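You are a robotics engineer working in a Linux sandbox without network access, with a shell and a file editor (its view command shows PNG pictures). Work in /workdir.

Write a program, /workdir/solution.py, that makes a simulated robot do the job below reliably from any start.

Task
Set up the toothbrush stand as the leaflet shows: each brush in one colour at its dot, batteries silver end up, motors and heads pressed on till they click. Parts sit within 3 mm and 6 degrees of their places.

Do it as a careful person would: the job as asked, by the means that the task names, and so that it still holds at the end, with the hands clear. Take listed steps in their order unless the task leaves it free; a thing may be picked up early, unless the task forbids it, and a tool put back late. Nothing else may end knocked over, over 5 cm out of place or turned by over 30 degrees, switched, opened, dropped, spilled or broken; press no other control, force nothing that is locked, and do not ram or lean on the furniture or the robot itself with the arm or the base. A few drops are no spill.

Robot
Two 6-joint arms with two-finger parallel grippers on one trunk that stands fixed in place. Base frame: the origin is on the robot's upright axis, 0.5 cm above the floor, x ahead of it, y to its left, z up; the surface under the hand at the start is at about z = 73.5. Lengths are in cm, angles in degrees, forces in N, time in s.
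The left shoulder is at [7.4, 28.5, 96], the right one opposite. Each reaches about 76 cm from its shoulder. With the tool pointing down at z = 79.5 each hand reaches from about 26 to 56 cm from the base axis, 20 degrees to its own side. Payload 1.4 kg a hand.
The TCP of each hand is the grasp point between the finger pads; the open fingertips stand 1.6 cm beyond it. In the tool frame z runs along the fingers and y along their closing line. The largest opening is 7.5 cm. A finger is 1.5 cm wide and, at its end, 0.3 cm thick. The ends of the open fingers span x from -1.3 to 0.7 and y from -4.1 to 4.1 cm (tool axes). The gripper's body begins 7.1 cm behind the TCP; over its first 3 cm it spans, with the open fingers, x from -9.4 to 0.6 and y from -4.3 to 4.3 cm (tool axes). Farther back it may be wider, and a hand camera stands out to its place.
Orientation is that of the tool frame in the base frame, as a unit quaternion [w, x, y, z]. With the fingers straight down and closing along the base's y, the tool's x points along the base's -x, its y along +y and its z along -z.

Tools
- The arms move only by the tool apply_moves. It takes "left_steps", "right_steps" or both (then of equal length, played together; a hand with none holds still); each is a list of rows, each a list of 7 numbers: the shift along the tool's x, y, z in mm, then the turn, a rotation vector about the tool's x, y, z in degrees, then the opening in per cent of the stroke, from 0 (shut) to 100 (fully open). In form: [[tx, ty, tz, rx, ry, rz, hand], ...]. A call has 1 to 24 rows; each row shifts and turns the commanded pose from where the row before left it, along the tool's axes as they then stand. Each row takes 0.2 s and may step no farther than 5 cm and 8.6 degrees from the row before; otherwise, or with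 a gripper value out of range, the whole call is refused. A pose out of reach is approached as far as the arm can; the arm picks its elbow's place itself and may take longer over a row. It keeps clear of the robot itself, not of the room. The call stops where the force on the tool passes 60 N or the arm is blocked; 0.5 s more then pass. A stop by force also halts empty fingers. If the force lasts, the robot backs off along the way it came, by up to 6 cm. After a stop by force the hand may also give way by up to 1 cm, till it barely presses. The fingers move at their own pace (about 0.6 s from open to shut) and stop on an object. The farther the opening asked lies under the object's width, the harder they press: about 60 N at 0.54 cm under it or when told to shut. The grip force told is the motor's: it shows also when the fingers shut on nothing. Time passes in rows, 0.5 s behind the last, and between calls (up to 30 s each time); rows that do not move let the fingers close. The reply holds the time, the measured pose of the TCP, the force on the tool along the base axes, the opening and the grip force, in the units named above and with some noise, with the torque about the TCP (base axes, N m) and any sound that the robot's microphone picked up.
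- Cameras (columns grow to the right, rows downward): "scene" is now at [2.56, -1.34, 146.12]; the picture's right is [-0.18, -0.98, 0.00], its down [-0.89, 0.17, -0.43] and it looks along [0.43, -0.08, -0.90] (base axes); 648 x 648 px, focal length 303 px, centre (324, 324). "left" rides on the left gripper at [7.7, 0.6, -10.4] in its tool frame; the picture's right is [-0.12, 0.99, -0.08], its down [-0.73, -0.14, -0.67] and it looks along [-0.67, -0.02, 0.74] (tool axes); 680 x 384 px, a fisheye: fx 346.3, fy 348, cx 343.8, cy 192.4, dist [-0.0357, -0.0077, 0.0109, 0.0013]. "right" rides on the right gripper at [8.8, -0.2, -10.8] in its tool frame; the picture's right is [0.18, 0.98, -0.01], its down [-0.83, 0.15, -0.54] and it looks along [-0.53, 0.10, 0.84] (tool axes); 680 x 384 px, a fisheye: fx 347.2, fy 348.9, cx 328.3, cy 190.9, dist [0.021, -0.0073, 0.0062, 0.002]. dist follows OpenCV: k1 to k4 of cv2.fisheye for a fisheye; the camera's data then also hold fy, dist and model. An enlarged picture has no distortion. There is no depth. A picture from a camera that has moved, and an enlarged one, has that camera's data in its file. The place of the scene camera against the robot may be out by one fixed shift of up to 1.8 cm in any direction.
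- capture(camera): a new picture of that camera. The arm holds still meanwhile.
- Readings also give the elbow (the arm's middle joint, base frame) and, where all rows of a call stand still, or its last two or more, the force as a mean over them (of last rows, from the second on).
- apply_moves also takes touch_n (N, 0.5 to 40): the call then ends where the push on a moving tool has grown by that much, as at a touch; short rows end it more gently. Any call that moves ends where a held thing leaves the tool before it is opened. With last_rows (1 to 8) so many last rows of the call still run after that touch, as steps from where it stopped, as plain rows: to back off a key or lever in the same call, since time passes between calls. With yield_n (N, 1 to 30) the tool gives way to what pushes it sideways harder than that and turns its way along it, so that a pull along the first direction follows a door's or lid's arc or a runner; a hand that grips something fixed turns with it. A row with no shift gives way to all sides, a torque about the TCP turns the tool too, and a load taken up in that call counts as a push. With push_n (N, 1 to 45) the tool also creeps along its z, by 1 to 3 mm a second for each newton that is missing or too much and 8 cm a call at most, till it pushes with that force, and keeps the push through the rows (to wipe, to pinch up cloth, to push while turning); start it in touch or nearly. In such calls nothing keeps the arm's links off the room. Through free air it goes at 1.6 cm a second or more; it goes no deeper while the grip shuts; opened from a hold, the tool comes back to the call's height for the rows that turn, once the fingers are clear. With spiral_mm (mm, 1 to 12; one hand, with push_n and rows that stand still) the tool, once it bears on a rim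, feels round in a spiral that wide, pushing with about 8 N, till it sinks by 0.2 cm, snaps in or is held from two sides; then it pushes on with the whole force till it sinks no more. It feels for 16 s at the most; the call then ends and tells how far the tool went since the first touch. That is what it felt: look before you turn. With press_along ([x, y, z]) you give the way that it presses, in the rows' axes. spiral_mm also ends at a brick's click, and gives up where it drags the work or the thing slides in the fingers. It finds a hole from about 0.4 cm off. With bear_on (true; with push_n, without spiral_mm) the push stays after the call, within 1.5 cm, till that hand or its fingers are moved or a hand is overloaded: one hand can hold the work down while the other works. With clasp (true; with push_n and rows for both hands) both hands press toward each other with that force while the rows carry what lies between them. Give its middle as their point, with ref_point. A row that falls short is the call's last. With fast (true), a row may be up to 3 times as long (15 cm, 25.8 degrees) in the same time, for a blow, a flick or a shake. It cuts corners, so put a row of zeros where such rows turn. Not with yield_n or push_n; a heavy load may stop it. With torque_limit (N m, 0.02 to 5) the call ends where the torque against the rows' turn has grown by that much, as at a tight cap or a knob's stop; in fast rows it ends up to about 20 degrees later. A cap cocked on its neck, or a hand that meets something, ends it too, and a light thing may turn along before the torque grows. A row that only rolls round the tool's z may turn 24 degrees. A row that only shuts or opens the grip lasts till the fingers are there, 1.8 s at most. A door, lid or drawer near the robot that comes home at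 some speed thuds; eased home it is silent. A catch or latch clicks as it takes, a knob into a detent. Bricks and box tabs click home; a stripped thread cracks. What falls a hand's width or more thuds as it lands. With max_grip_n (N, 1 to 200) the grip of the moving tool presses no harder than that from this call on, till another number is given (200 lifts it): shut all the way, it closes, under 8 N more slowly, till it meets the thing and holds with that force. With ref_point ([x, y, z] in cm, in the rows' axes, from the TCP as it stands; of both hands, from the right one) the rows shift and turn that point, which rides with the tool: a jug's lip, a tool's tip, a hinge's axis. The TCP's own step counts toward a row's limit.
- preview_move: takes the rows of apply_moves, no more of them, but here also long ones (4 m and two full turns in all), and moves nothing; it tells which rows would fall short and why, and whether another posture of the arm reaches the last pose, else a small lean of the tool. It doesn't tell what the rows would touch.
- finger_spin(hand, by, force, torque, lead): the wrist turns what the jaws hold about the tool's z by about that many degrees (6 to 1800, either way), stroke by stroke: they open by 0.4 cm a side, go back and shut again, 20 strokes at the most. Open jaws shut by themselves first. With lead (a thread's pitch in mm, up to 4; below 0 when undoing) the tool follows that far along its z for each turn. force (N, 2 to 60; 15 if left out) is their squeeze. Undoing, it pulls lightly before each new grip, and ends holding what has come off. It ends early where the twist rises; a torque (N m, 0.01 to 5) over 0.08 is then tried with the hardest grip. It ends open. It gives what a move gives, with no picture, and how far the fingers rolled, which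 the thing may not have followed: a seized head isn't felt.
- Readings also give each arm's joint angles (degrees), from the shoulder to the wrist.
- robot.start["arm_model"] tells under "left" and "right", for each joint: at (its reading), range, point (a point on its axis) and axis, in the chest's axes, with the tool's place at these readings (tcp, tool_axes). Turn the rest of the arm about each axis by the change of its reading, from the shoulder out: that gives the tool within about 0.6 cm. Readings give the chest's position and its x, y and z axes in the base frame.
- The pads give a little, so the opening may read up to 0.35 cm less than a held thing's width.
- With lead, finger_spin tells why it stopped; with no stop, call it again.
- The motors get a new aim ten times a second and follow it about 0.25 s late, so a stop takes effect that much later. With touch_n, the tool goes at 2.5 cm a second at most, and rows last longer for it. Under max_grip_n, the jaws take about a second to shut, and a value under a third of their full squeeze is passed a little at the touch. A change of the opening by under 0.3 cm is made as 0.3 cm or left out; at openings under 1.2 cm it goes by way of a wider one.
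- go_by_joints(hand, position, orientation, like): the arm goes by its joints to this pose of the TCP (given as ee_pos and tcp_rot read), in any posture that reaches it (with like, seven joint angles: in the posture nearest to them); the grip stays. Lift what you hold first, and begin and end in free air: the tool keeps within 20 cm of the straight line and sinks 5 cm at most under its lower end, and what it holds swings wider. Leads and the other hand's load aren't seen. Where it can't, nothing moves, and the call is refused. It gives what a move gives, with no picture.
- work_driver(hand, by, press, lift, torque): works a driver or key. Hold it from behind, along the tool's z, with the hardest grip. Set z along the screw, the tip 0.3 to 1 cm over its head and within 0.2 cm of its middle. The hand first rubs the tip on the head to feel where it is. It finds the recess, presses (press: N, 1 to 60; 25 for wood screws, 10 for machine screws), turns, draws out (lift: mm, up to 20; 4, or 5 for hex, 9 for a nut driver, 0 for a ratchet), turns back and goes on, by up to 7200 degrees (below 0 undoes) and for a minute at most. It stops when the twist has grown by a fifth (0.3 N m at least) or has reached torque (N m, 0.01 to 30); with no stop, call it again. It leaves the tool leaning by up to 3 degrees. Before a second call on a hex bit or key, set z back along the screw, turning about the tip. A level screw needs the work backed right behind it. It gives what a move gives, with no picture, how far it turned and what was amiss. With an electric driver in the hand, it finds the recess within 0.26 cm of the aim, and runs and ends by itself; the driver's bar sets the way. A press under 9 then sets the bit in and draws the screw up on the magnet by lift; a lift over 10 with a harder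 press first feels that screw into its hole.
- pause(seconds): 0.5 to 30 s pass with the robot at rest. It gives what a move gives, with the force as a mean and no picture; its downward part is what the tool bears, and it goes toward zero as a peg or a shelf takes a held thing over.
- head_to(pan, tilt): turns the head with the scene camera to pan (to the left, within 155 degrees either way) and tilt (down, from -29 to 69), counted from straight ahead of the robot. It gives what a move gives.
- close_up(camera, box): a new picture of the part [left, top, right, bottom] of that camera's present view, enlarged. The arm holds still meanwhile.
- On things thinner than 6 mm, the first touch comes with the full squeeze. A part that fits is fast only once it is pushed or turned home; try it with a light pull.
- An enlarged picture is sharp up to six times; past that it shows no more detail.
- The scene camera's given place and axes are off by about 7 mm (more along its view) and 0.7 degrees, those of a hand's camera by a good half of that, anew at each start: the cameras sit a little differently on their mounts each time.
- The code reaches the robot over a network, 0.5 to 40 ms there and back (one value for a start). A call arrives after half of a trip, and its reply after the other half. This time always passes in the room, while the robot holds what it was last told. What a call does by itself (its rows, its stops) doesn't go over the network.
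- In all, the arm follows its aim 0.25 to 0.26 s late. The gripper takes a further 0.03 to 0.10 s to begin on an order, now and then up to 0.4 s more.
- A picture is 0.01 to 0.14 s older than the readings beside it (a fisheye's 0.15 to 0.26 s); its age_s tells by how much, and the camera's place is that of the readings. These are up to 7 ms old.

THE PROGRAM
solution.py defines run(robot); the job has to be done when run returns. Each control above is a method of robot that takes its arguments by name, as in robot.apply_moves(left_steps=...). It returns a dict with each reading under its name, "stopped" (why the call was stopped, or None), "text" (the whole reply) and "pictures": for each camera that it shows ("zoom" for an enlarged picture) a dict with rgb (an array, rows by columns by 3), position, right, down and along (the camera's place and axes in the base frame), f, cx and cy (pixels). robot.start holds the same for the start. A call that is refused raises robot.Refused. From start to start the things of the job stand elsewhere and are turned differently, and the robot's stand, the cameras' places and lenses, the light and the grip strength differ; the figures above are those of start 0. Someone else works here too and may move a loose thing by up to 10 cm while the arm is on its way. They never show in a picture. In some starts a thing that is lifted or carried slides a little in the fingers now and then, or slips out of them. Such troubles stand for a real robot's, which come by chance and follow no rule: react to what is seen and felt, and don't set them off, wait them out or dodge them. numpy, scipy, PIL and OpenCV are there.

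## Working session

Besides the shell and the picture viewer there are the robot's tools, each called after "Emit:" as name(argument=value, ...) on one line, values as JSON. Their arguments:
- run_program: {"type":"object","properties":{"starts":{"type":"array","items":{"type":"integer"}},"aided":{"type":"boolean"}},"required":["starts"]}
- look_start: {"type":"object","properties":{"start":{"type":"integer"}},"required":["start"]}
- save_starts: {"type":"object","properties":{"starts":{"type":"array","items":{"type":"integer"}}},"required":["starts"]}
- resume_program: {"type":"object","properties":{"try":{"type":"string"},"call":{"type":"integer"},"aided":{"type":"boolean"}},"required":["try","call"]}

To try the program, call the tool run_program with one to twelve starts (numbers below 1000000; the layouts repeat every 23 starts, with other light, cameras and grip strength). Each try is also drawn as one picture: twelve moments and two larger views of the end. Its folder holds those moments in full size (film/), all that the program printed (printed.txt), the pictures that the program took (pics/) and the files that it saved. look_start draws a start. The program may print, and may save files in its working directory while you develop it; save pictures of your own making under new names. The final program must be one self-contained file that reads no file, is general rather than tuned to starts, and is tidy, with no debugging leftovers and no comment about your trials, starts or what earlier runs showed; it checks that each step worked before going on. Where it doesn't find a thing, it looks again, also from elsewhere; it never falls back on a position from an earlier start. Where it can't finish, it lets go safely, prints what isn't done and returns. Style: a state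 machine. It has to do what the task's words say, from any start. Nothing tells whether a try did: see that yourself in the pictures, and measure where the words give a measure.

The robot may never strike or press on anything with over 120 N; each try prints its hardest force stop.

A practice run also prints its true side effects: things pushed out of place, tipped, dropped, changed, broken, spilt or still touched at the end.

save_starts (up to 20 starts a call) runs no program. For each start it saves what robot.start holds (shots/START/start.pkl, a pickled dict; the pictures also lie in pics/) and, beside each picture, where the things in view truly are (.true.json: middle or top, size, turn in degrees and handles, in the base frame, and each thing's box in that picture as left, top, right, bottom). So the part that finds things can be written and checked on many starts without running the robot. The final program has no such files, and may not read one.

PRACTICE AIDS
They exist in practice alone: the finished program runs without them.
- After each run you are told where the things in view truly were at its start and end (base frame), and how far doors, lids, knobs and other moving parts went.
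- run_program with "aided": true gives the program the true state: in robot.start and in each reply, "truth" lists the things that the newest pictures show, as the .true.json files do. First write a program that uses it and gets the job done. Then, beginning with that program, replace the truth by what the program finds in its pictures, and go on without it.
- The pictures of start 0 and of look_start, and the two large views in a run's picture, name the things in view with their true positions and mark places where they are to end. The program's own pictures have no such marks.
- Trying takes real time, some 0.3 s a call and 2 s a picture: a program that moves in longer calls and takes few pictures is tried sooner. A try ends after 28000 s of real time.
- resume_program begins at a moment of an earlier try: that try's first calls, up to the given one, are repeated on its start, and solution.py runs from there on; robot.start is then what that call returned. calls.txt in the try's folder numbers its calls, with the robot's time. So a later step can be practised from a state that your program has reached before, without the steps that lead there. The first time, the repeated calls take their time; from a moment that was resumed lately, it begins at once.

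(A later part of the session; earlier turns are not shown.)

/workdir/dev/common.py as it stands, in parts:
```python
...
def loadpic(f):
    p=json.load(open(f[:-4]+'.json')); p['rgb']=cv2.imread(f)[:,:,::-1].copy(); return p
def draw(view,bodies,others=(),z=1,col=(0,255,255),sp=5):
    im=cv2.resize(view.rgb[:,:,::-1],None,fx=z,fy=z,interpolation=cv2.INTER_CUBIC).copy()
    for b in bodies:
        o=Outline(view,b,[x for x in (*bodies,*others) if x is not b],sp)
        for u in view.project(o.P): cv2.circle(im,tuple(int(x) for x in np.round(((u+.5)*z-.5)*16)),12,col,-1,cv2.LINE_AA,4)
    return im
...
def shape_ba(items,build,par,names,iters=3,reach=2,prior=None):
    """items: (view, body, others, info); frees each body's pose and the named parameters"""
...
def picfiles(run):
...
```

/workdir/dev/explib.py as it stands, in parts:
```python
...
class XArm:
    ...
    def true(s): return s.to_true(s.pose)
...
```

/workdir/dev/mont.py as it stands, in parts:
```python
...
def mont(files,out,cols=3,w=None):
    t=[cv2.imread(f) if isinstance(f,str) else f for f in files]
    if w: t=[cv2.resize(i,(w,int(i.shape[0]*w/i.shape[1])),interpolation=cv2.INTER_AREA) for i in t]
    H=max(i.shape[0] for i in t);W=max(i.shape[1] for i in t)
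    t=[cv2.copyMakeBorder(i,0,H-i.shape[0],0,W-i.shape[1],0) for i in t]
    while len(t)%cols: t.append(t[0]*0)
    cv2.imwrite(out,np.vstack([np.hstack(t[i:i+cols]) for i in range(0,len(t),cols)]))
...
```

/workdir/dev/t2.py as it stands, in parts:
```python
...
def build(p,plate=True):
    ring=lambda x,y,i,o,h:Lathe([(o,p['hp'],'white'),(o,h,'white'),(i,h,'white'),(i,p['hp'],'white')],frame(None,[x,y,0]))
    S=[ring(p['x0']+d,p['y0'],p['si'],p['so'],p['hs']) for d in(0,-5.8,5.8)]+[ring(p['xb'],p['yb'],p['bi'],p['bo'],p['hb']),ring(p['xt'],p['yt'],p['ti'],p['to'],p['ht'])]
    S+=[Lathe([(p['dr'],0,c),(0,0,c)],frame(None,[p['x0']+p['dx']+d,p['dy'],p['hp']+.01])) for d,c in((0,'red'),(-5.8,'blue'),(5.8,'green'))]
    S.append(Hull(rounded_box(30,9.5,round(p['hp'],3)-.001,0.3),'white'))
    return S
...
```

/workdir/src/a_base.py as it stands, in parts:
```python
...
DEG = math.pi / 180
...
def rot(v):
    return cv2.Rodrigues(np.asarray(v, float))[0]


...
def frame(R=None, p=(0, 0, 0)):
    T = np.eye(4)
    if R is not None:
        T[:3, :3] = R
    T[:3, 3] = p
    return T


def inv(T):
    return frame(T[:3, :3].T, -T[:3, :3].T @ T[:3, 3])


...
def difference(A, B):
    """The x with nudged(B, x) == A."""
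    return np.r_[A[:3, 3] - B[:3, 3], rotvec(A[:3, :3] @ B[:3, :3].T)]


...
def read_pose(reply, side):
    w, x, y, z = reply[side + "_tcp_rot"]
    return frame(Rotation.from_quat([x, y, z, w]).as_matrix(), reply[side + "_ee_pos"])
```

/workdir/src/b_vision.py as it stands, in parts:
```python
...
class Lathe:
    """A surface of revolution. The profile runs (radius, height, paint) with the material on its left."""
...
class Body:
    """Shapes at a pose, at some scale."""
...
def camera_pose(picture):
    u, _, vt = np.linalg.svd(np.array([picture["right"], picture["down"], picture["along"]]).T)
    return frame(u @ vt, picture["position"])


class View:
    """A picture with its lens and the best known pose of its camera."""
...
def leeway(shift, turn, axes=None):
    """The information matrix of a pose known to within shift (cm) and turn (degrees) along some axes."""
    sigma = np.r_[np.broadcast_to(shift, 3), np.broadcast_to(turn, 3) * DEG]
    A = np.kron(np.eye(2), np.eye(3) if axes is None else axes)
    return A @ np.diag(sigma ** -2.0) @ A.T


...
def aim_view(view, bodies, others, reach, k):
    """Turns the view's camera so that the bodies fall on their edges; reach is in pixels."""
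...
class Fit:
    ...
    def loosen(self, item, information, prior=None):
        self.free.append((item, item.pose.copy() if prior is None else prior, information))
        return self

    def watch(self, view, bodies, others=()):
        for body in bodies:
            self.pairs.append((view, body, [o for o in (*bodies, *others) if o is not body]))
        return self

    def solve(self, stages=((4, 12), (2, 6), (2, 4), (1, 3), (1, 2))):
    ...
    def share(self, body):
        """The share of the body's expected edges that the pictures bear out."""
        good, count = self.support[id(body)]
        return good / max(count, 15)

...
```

View /workdir/start0/pics/000_scene.png

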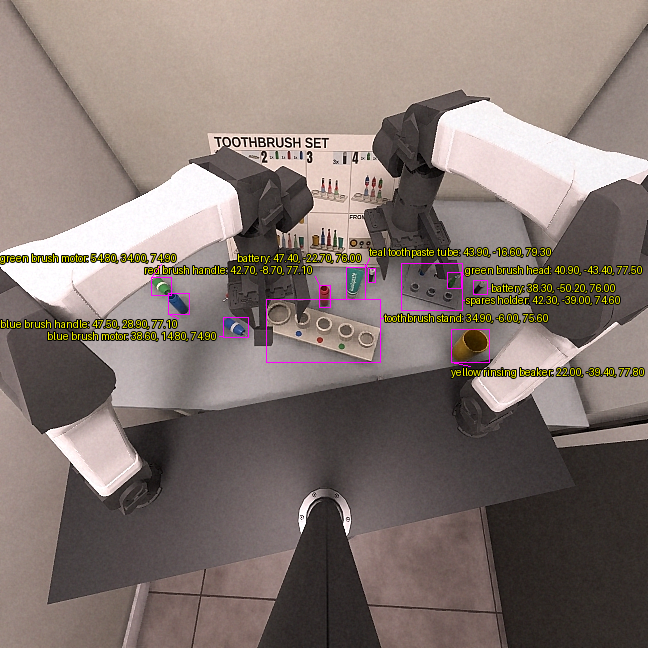

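```bash
cd /workdir && ls runs/008_start6/pics/*.png | xargs -n1 basename | tr '\n' ' '; cat dev/mont.py; cat dev/e3.py; python3 -c "
import json
for t in json.load(open('shots/6/pics/000_scene.true.json')): print(t)
" | head -30
```

```text
000_left.png 000_right.png 000_scene.png 003_left.png 004_zoom.png 007_left.png 008_zoom.png 010_left.png 011_zoom.png 013_left.png 014_zoom.png 017_left.png 018_zoom.png 023_right.png 024_zoom.png 026_right.png 027_zoom.png 029_right.png 030_zoom.png 033_right.png 034_zoom.png 036_right.png 037_zoom.png 044_zoom.png 046_zoom.png 050_zoom.png 056_zoom.png 061_zoom.png 066_zoom.png 071_zoom.png 076_zoom.png 080_zoom.png 086_zoom.png 091_zoom.png 096_zoom.png 101_zoom.png 106_zoom.png 110_zoom.png 115_zoom.png 120_zoom.png 124_zoom.png 130_zoom.png 135_zoom.png 139_zoom.png 144_zoom.png 149_zoom.png 153_zoom.png 158_zoom.png 162_zoom.png 167_zoom.png 171_zoom.png 176_zoom.png import sys,cv2,numpy as np
def mont(files,out,cols=3,w=None):
    t=[cv2.imread(f) if isinstance(f,str) else f for f in files]
    if w: t=[cv2.resize(i,(w,int(i.shape[0]*w/i.shape[1])),interpolation=cv2.INTER_AREA) for i in t]
    H=max(i.shape[0] for i in t);W=max(i.shape[1] for i in t)
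    t=[cv2.copyMakeBorder(i,0,H-i.shape[0],0,W-i.shape[1],0) for i in t]
    while len(t)%cols: t.append(t[0]*0)
    cv2.imwrite(out,np.vstack([np.hstack(t[i:i+cols]) for i in range(0,len(t),cols)]))
if __name__=='__main__':
    mont(sys.argv[3:],'/workdir/dev/a.png',int(sys.argv[1]),int(sys.argv[2]))
def run(robot):
    R=R_(robot)
    Lf,Rt=[XArm(R,h) for h in('left','right')]
    def visit(A,name,P,views,size):
        for psi,a,dist,up in views:
            T=frame(tool_R(psi,a)); C=T@A.mount
            T[:3,3]=np.array(P)-dist*unit(C[:3,2]-up*C[:3,1])-C[:3,3]
            X=A.to_read(T)
            if A.kin.inverse(X)[1]<2*DEG or T[2,3]<80: print('skip',name,psi,a,T[2,3]); continue
            A.line(shifted(A.aim,[0,0,max(0,87-A.aim[2,3])]),still=0)
            A.line(shifted(X,[0,0,max(0,87-X[2,3])]),still=0)
            A.line(X,still=5)
            A.zoom(np.array(P),min(190,int(size/dist*350))); R.tag(what=name,true=A.true,P=P)
    try:
        for A in (Lf,Rt):
            A.home=A.aim
            A.line(frame(tool_R(0,20),[40,A.kin.base[1],94]))
            for o in(100,70,40,20,0):
                A.open=o; A.play([],still=6)
                R.call('capture',camera=A.side); R.tag(what='fingers')
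                R.call('close_up',camera=A.side,box=[200,100,480,380]); R.tag(what='fingers')
            A.open=100; A.play([],still=4)
        Lf.line(frame(tool_R(0,0),[38,8,86])); Rt.line(frame(tool_R(90,45),[42,-14,99]),still=4)
        for psi in(0,-90,70):
            Lf.line(frame(tool_R(psi,0),np.array([40,8,86])-4.4*heading(psi*DEG)),still=4)
            R.call('close_up',camera='right',box=[150,0,534,384]); R.tag(what='hand',true=Rt.true,other=Lf.true)
        Rt.line(frame(tool_R(0,20),[40,-30,94]))
        visit(Lf,'handle',[46.1,38.4,77.2],[(10,35,15,.35),(40,10,16,.2),(-30,-15,19,.2)],5)
        visit(Lf,'handle',[31,11.6,77.2],[(-40,35,15,.35),(-60,10,16,.2)],5)
        visit(Lf,'motor',[45,29.5,74.8],[(-60,0,19,.2),(30,20,17,.4),(-110,10,17,.3),(0,-15,19,.2),(70,10,17,.3)],5)
        visit(Lf,'motor',[60.2,25.5,74.8],[(-10,25,18,.4)],5)
        visit(Lf,'beaker',[55.6,-.2,77.9],[(-30,35,19,.3),(-20,20,21,.2),(-60,25,20,.2)],6.5)
        visit(Lf,'stand',[44.9,2,76],[(-30,20,18,.3),(-10,0,18,.2),(0,35,18,.35),(-70,10,18,.2)],7)
        Lf.line(frame(tool_R(0,20),[40,30,94]))
        visit(Rt,'battery',[33.7,-37.1,76],[(-15,35,15,.45),(-80,10,16,.2),(70,-10,17,.2)],3.8)
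        visit(Rt,'head',[54.5,-26.1,77.5],[(20,35,15,.45),(50,20,15,.35),(80,15,16,.3),(-40,15,18,.35)],4.5)
        visit(Rt,'holder',[53.7,-29.8,75],[(0,15,23,.3)],9)
        visit(Rt,'tube',[45,-37.4,79.4],[(-10,35,20,.4),(-80,20,21,.3),(50,20,21,.3),(0,-10,22,.2),(-40,30,21,.4)],7.5)
    finally: R.save()
time_s
things
```

```bash
cd /workdir && P=runs/008_start6/pics; python3 dev/mont.py 4 480 $P/056_zoom.png $P/061_zoom.png $P/071_zoom.png $P/076_zoom.png $P/080_zoom.png $P/086_zoom.png $P/091_zoom.png $P/096_zoom.png $P/101_zoom.png $P/130_zoom.png $P/135_zoom.png $P/106_zoom.png; python3 -c "
import json
for t in json.load(open('shots/6/pics/000_scene.true.json'))['things']: print(t)
" | head -30
```

```text
{'name': 'toothbrush stand', 'centre': [44.9, 0.6, 75.6], 'size': [30.9, 9.8, 4.3], 'yaw': -89.0, 'tilt': 0, 'foot_top_z': [73.4, 77.8], 'box': [205, 255, 369, 365]}
{'name': 'blue brush handle', 'centre': [46.1, 38.4, 77.2], 'size': [2.8, 2.8, 7.4], 'yaw': -179.0, 'tilt': 0, 'foot_top_z': [73.4, 80.9], 'box': [81, 375, 109, 399]}
{'name': 'battery', 'centre': [56.5, -9.5, 76.0], 'size': [1.5, 1.5, 5.2], 'yaw': 152.0, 'tilt': 0, 'foot_top_z': [73.4, 78.6], 'box': [304, 228, 311, 246]}
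{'name': 'red brush handle', 'centre': [31.0, 11.6, 77.2], 'size': [2.8, 2.8, 7.4], 'yaw': 131.0, 'tilt': 0, 'foot_top_z': [73.4, 80.9], 'box': [257, 381, 275, 405]}
{'name': 'battery', 'centre': [33.7, -37.1, 76.0], 'size': [1.5, 1.5, 5.2], 'yaw': 107.0, 'tilt': 0, 'foot_top_z': [73.4, 78.6], 'box': [479, 262, 492, 280]}
{'name': 'green brush handle', 'centre': [46.6, 18.9, 77.2], 'size': [2.8, 2.8, 7.4], 'yaw': -134.0, 'tilt': 0, 'foot_top_z': [73.4, 80.9], 'box': [183, 325, 205, 351]}
{'name': 'battery', 'centre': [61.2, -15.6, 76.0], 'size': [1.5, 1.5, 5.2], 'yaw': -111.0, 'tilt': 0, 'foot_top_z': [73.4, 78.6], 'box': [320, 198, 327, 217]}
{'name': 'yellow rinsing beaker', 'centre': [55.6, -0.2, 77.9], 'size': [5.9, 5.9, 8.8], 'yaw': -4.0, 'tilt': 0, 'foot_top_z': [73.4, 82.3], 'box': [248, 230, 281, 276]}
{'name': 'teal toothpaste tube', 'centre': [45.0, -37.4, 79.4], 'size': [4.8, 3.4, 11.9], 'yaw': -35.0, 'tilt': 0, 'foot_top_z': [73.4, 85.4], 'box': [446, 191, 467, 238]}
{'name': 'blue brush motor', 'centre': [60.2, 25.5, 74.8], 'size': [2.8, 2.8, 7.4], 'yaw': -174.0, 'tilt': 90, 'foot_top_z': [73.4, 76.2], 'box': [123, 279, 148, 313]}
{'name': 'blue brush head', 'centre': [54.8, -29.5, 77.5], 'size': [1.5, 1.8, 6.5], 'yaw': -99.0, 'tilt': 0, 'foot_top_z': [74.3, 80.8], 'box': [393, 189, 405, 211]}
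{'name': 'red brush motor', 'centre': [45.0, 29.5, 74.8], 'size': [2.8, 2.8, 7.4], 'yaw': -150.0, 'tilt': 90, 'foot_top_z': [73.4, 76.2], 'box': [127, 357, 164, 385]}
{'name': 'red brush head', 'centre': [54.5, -26.1, 77.5], 'size': [1.5, 1.8, 6.5], 'yaw': -99.0, 'tilt': 0, 'foot_top_z': [74.3, 80.8], 'box': [379, 197, 391, 219]}
{'name': 'green brush motor', 'centre': [60.7, 37.0, 74.8], 'size': [2.8, 2.8, 7.4], 'yaw': -102.0, 'tilt': 90, 'foot_top_z': [73.4, 76.2], 'box': [59, 313, 101, 333]}
{'name': 'green brush head', 'centre': [55.8, -32.2, 77.5], 'size': [1.5, 1.8, 6.5], 'yaw': -95.0, 'tilt': 0, 'foot_top_z': [74.3, 80.8], 'box': [402, 180, 414, 203]}
{'name': 'spares holder', 'centre': [53.7, -29.8, 74.6], 'size': [15.4, 11.3, 2.3], 'yaw': -84.0, 'tilt': 0, 'foot_top_z': [73.5, 75.7], 'box': [355, 177, 446, 251]}
```

View /workdir/dev/a.png

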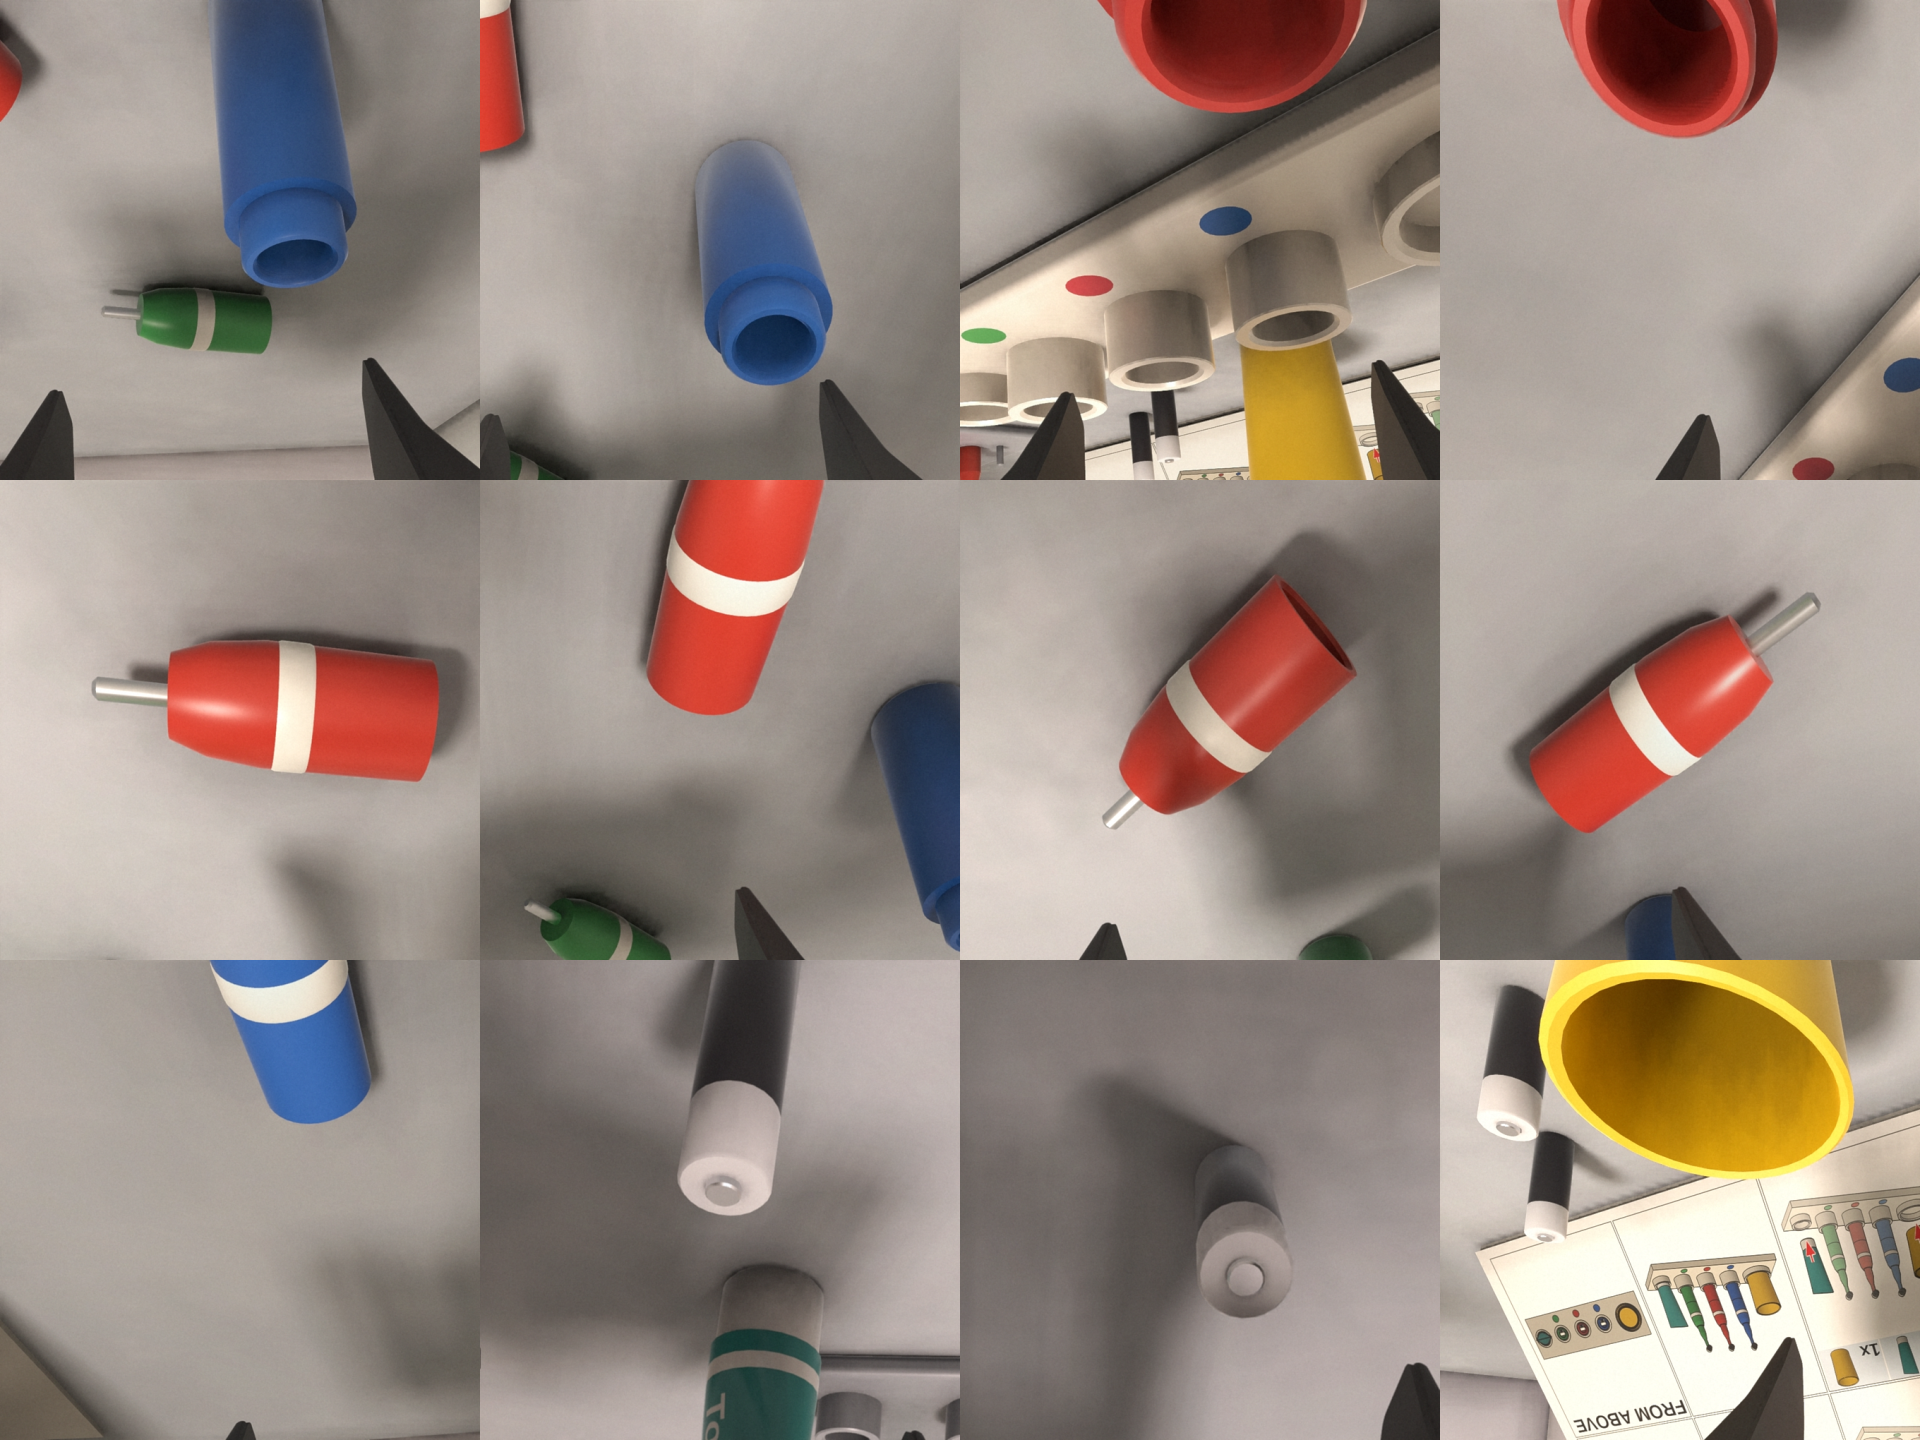

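```bash
cd /workdir && P=runs/008_start6/pics; python3 dev/mont.py 4 480 $P/139_zoom.png $P/144_zoom.png $P/149_zoom.png $P/153_zoom.png $P/158_zoom.png $P/162_zoom.png $P/167_zoom.png $P/171_zoom.png $P/176_zoom.png $P/110_zoom.png $P/115_zoom.png $P/011_zoom.png; ls runs/003_start2
```

```text
calls.txt
film
film.png
pics
printed.txt
solution.py
z_bat.png
z_cup.png
z_hold.png
z_l1.png
z_l2.png
z_l3.png
z_l4.png
z_leaf.png
z_stand.png
z_top.png
z_tube.png
```

View /workdir/dev/a.png

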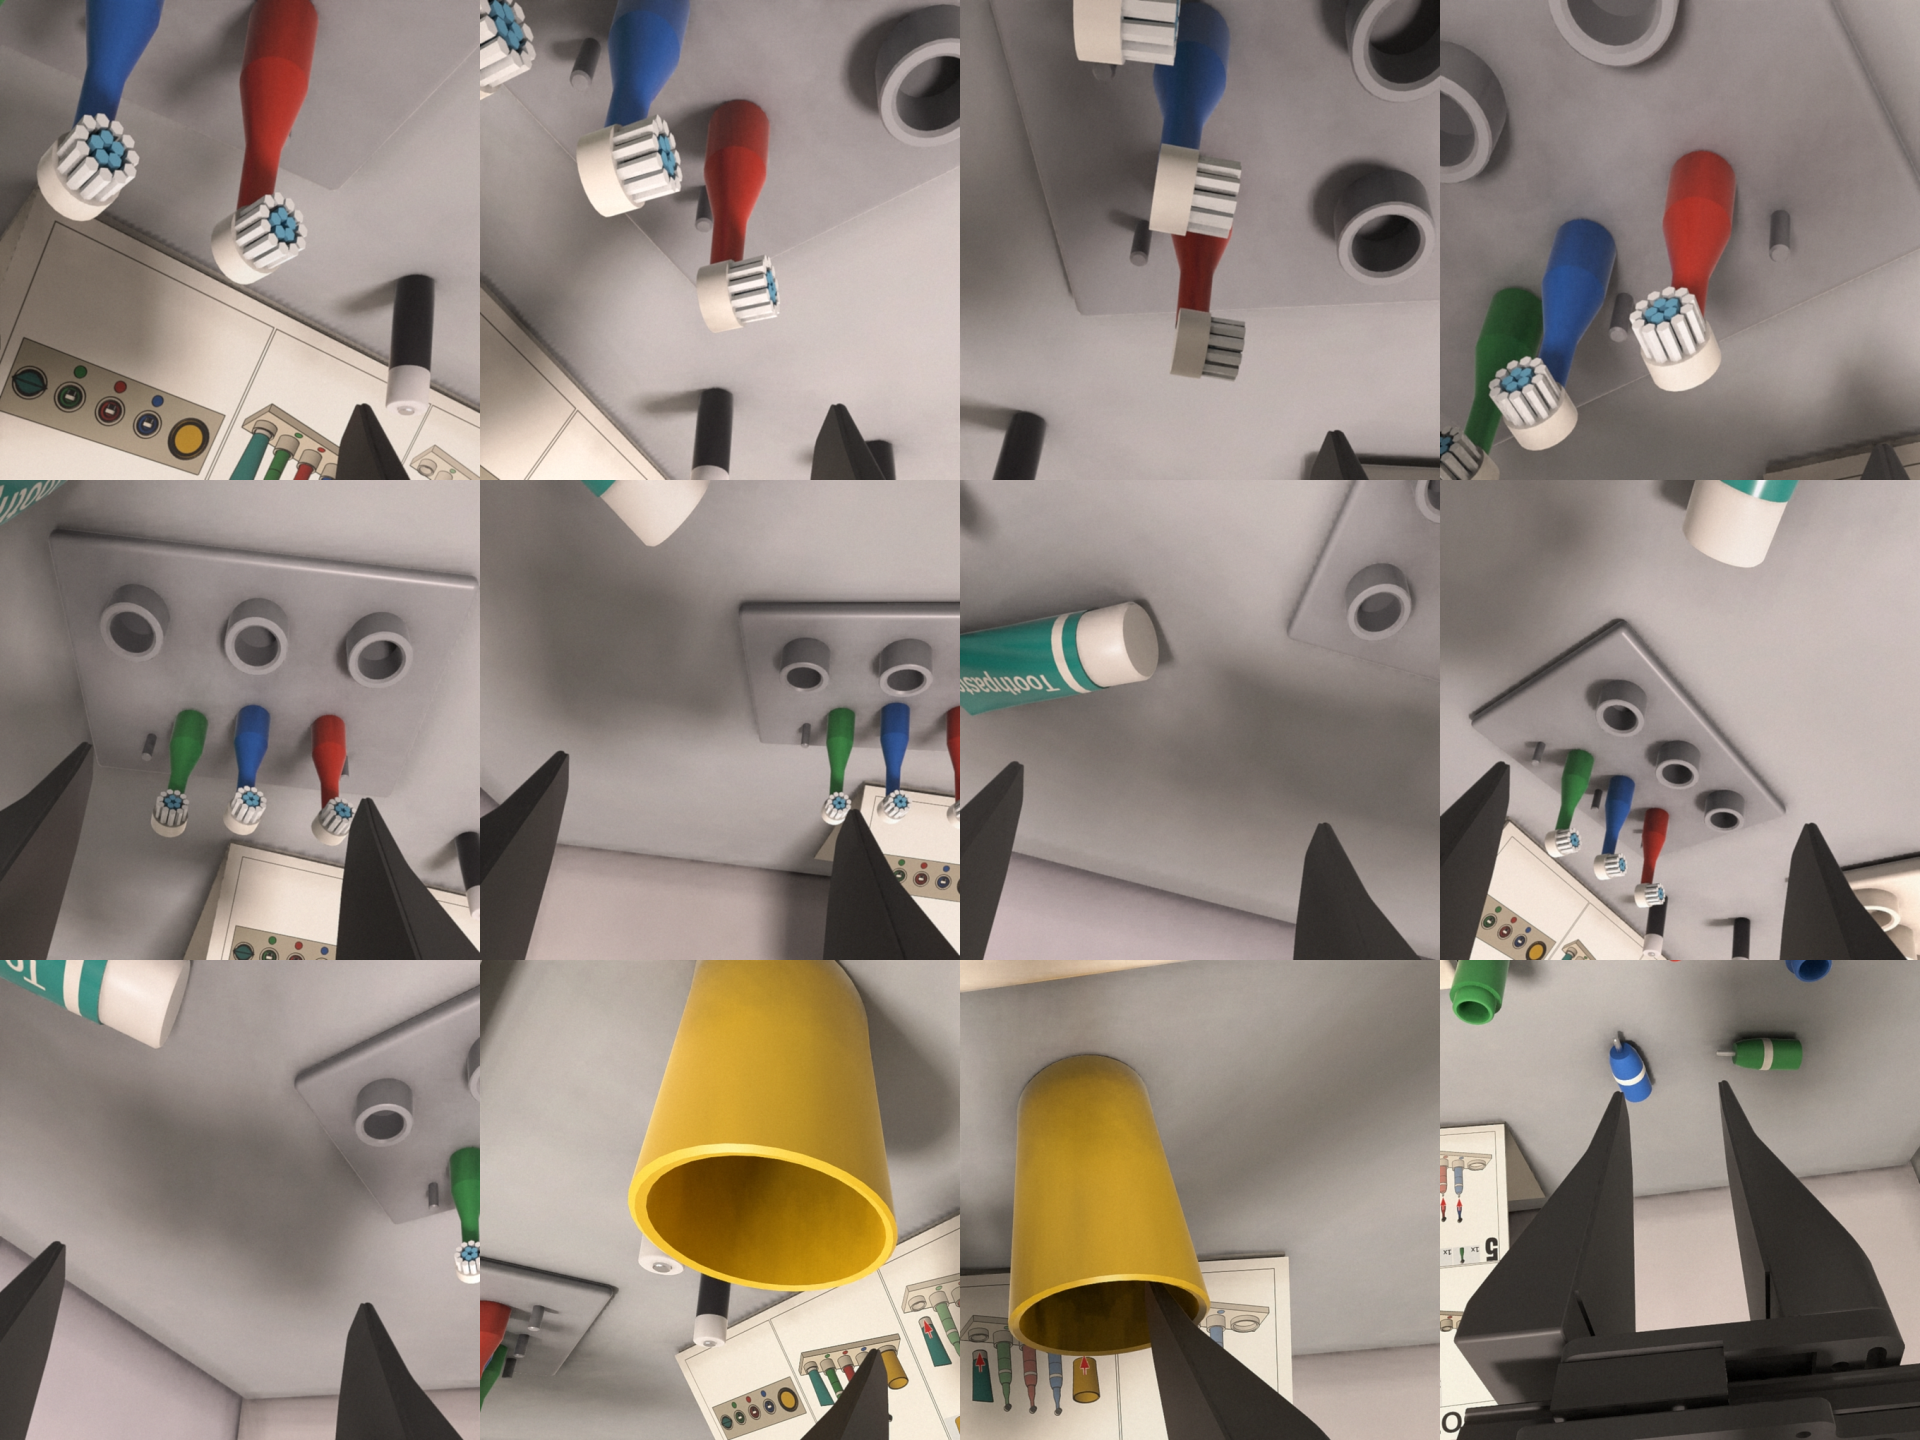

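```bash
cd /workdir && P=runs/003_start2; python3 dev/mont.py 3 600 $P/z_l1.png $P/z_l2.png $P/z_l3.png $P/z_l4.png $P/z_top.png $P/z_tube.png
```

```text
(no output)
```

View /workdir/dev/a.png

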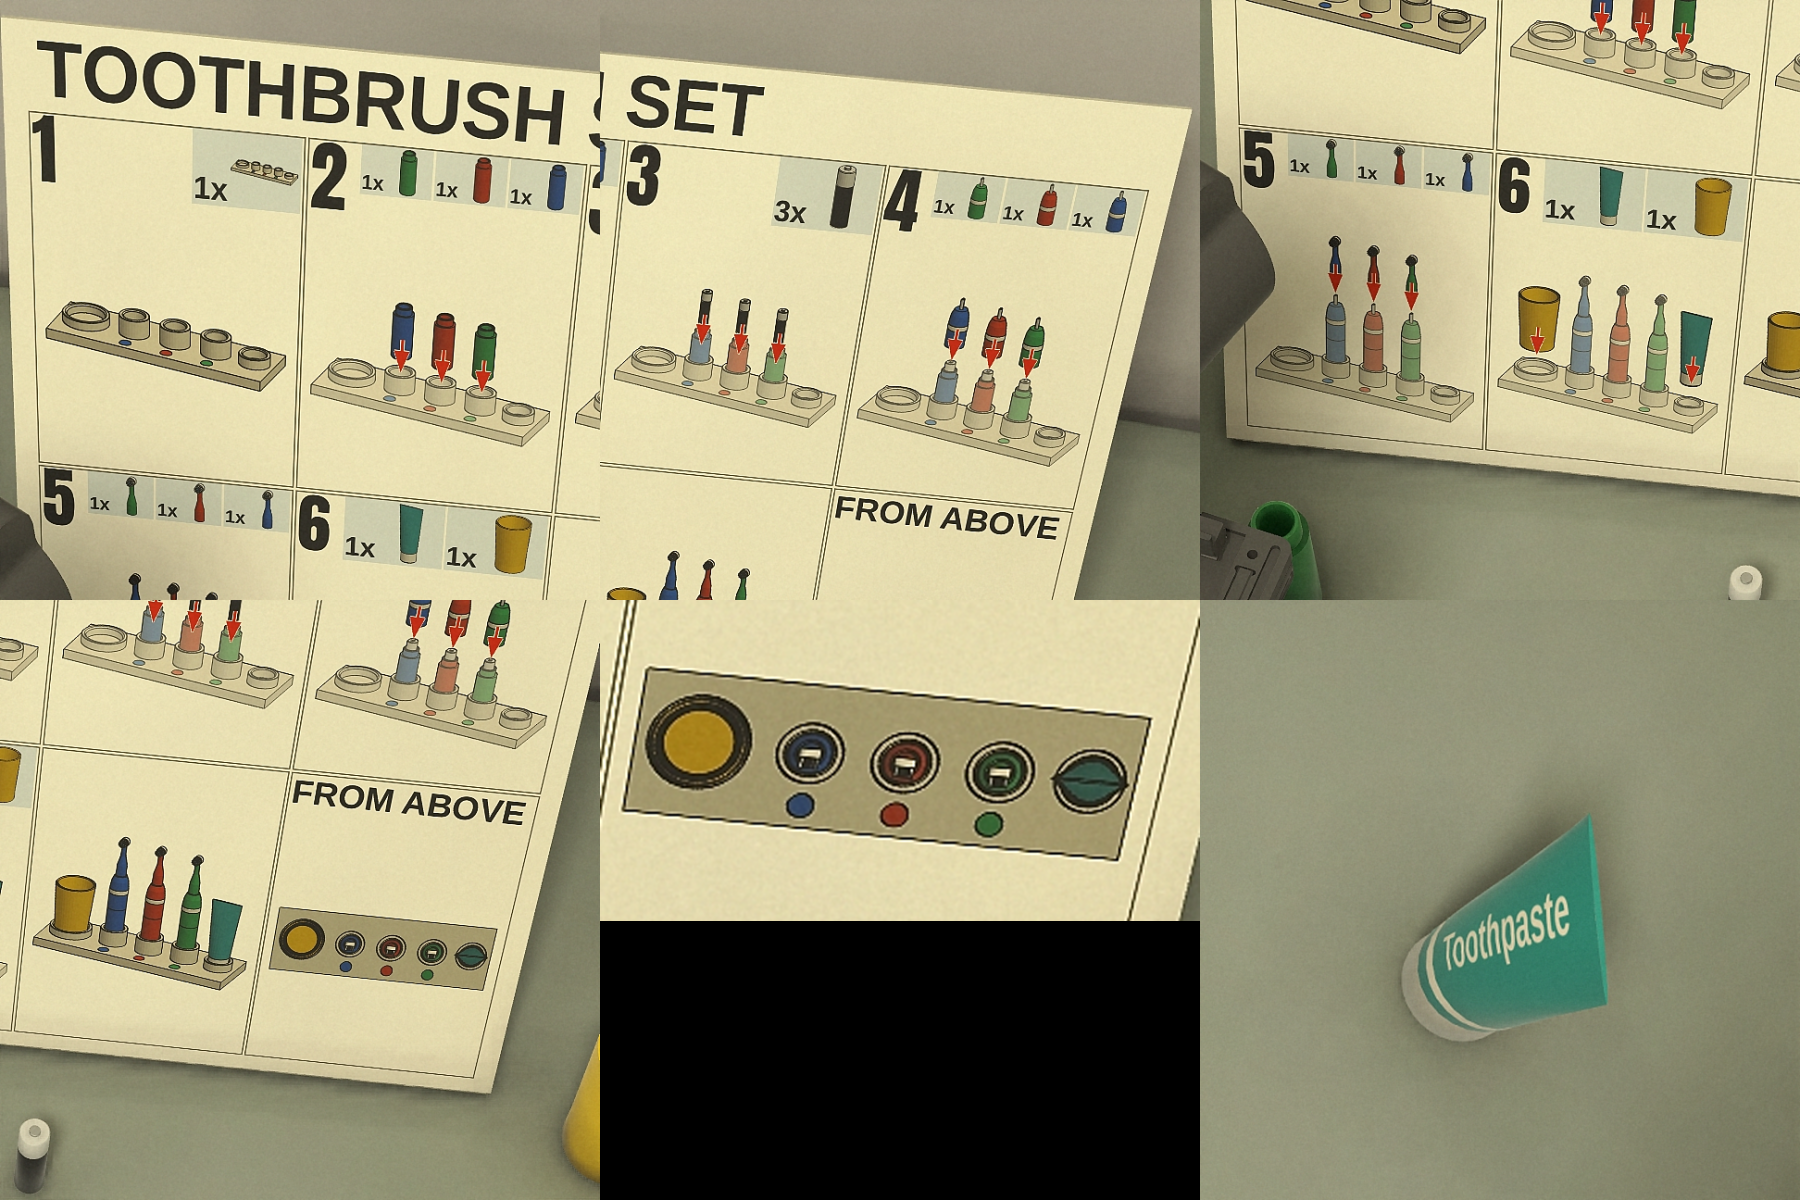

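```bash
cd /workdir && cat > dev/t5.py <<'EOF'
exec(open('/workdir/dev/common.py').read())
L,pics=picfiles('/workdir/runs/008_start6')
byn={int(os.path.basename(e['file'])[:3]):e for e in pics}
def view(n):
    e=byn[n]; h=e['k']['camera']; p=loadpic(e['file'])
    return View(p,e['true']@inv(read_pose(e['last'],h))@camera_pose(p))
def handle(p,c='blue'):
    return [Lathe([(0,0,c),(p['r0'],0,c),(1.35,p['h0'],c),(p['r1'],p['hs'],c),(p['rn'],p['hs'],c),(p['rn'],7.2-p['ch'],c),(p['rt'],7.2,c),(p['ri'],7.2,c),(p['ri'],3.2,c),(0,3.2,c)])]
def motor(p,c='red'):
    return [Lathe([(0,2,c),(p['ri'],2,c),(p['ri'],0,c),(p['r0'],0,c),(p['r0'],p['b0'],'white'),(p['r0'],p['b1'],c),(p['r2'],4.3,c),(p['r3'],p['h3'],c),(p['rs'],p['h3'],'steel'),(p['rs'],7.08,'steel'),(p['rs']-.08,7.2,'steel'),(0,7.2,'steel')])]
def battery(p):
    return [Lathe([(0,0,'black'),(.71,0,'black'),(.71,p['h1'],'silver'),(.71,p['h2'],'silver'),(p['rn'],p['h2'],'steel'),(p['rn'],5.05,'steel'),(0,5.05,'steel')])]
def beaker(p,c='yellow'):
    return [Lathe([(0,0,c),(p['r0'],0,c),(2.845,p['h1'],c),(p['r2'],8.6,c),(p['ri'],8.6,c),(p['r0']-.25,.4,c),(0,.4,c)])]
def head(p,c='red'):
    at=frame(rot([math.pi/2,0,0]),[0,0,p['hc']])
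    return [Lathe([(0,0,c),(.72,0,c),(p['r1'],p['h1'],c),(p['r2'],p['h2'],c),(p['r3'],5.1,c)]),
            Lathe([(0,p['y0'],'white'),(p['rd'],p['y0'],'white'),(p['rd'],p['y1'],'white'),(p['rb'],p['y1'],'white'),(p['rb'],p['y2'],'white'),(0,p['y2'],'white')],at)]
Z=73.45;S=1.03
def up(x,y,yaw=0,z=Z): return frame(rot([0,0,yaw*DEG]),[x,y,z])
def lying(x,y,way): 
    R=rot([0,0,way*DEG])@rot([0,math.pi/2,0]); return frame(R,np.array([x,y,Z+1.39])-3.6*S*R[:,2])
def go(build,par,names,cases,k=6,reach=90):
    items=[]
    for n,T,*c in cases:
        v=view(n); b=Body(build(par),T.copy(),S)
        sc=aim_view(v,[b],[],reach,k)
        F=Fit().loosen(b,leeway(1,2)).watch(v,[b]).solve(((6,20),(4,14),(4,10),(2,8),(2,6),(2,4)))
        print(n,'%.2f %.2f'%(sc,F.share(b)),difference(b.pose,T)[:3],difference(b.pose,T)[3:]/DEG)
        items.append((v,b,[],leeway(.5,1.0)))
    for r in(8,6,4,3,2): shape_ba(items,build,par,names,3,r)
    return [draw(v,[b],o,sp=7) for v,b,o,_ in items]
if __name__=='__main__':
    ims=go(handle,dict(r0=1.25,h0=0.2,r1=1.35,hs=6.2,rn=1.05,ch=.15,rt=.97,ri=.78),['r1','hs','rn','ri','rt','r0'],[(56,up(46.1,38.4)),(61,up(46.1,38.4)),(66,up(46.1,38.4))])
    ims+=go(motor,dict(ri=1.15,r0=1.35,b0=2.6,b1=3.3,r2=1.25,r3=.85,h3=5.6,rs=.22),['ri','r0','b0','b1','r2','r3','h3','rs'],[(n,lying(45,29.5,-150)) for n in(80,86,91,96)])
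    ims+=go(beaker,dict(r0=2.45,h1=8.5,r2=2.8,ri=2.55),['r0','ri'],[(110,up(55.6,-.2)),(115,up(55.6,-.2))])[:1]
    mont(ims,'/workdir/dev/a.png',4,480)
EOF
python3 dev/t5.py
```

```text
56 0.62 0.57 [-0.14 -0.1   0.17] [-0.3  -2.16  0.  ]
61 0.56 0.43 [ 0.08 -0.14  0.2 ] [-0.08 -2.4   0.  ]
66 0.61 0.49 [-0.02 -0.07  0.59] [-0.65 -1.41  0.  ]
2 med res 0.75 r1=1.365(0.007) hs=6.193(0.007) rn=1.075(0.006) ri=0.850(0.005) rt=1.018(0.006) r0=1.250(0.500)
3 med res 0.71 r1=1.382(0.006) hs=6.184(0.006) rn=1.082(0.005) ri=0.862(0.004) rt=1.036(0.005) r0=1.250(0.500)
3 med res 0.40 r1=1.362(0.006) hs=6.199(0.006) rn=1.076(0.005) ri=0.855(0.004) rt=1.025(0.005) r0=1.250(0.500)
3 med res 0.35 r1=1.357(0.006) hs=6.201(0.006) rn=1.072(0.005) ri=0.851(0.004) rt=1.013(0.006) r0=1.250(0.500)
3 med res 0.24 r1=1.354(0.006) hs=6.200(0.006) rn=1.070(0.005) ri=0.849(0.004) rt=0.998(0.005) r0=1.250(0.500)
80 0.64 0.60 [-0.16  0.28  0.6 ] [ 0.88 -1.52  0.99]
86 0.71 0.74 [-0.04 -0.13  0.3 ] [ 0.84 -1.46 -0.89]
91 0.66 0.73 [0.   0.26 0.52] [ 0.61 -1.07  0.94]
96 0.63 0.54 [-0.02  0.17 -0.06] [ 0.83 -1.44  0.04]
4 med res 0.23 ri=1.246(0.009) r0=1.363(0.002) b0=2.634(0.003) b1=3.388(0.003) r2=1.278(0.004) r3=0.916(0.004) h3=5.611(0.004) rs=0.243(0.001)
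4 med res 0.23 ri=1.266(0.011) r0=1.364(0.002) b0=2.633(0.003) b1=3.386(0.004) r2=1.279(0.004) r3=0.915(0.004) h3=5.608(0.004) rs=0.243(0.001)
4 med res 0.21 ri=1.301(0.014) r0=1.365(0.002) b0=2.633(0.003) b1=3.385(0.004) r2=1.279(0.005) r3=0.912(0.005) h3=5.608(0.004) rs=0.243(0.001)
4 med res 0.21 ri=1.345(0.009) r0=1.365(0.002) b0=2.633(0.003) b1=3.386(0.004) r2=1.278(0.005) r3=0.908(0.005) h3=5.608(0.004) rs=0.243(0.001)
4 med res 0.19 ri=1.357(0.011) r0=1.362(0.002) b0=2.633(0.003) b1=3.385(0.004) r2=1.277(0.006) r3=0.905(0.006) h3=5.608(0.004) rs=0.243(0.001)
110 0.73 0.65 [-0.25  0.37  0.27] [-0.65 -0.48  0.01]
115 0.63 0.57 [-0.45 -0.17  0.18] [-0.81 -0.73 -0.  ]
2 med res 0.60 r0=2.275(0.006) ri=2.512(0.002)
2 med res 0.35 r0=2.250(0.006) ri=2.507(0.002)
2 med res 0.23 r0=2.238(0.007) ri=2.505(0.002)
2 med res 0.16 r0=2.232(0.007) ri=2.504(0.002)
2 med res 0.13 r0=2.230(0.008) ri=2.504(0.002)
```

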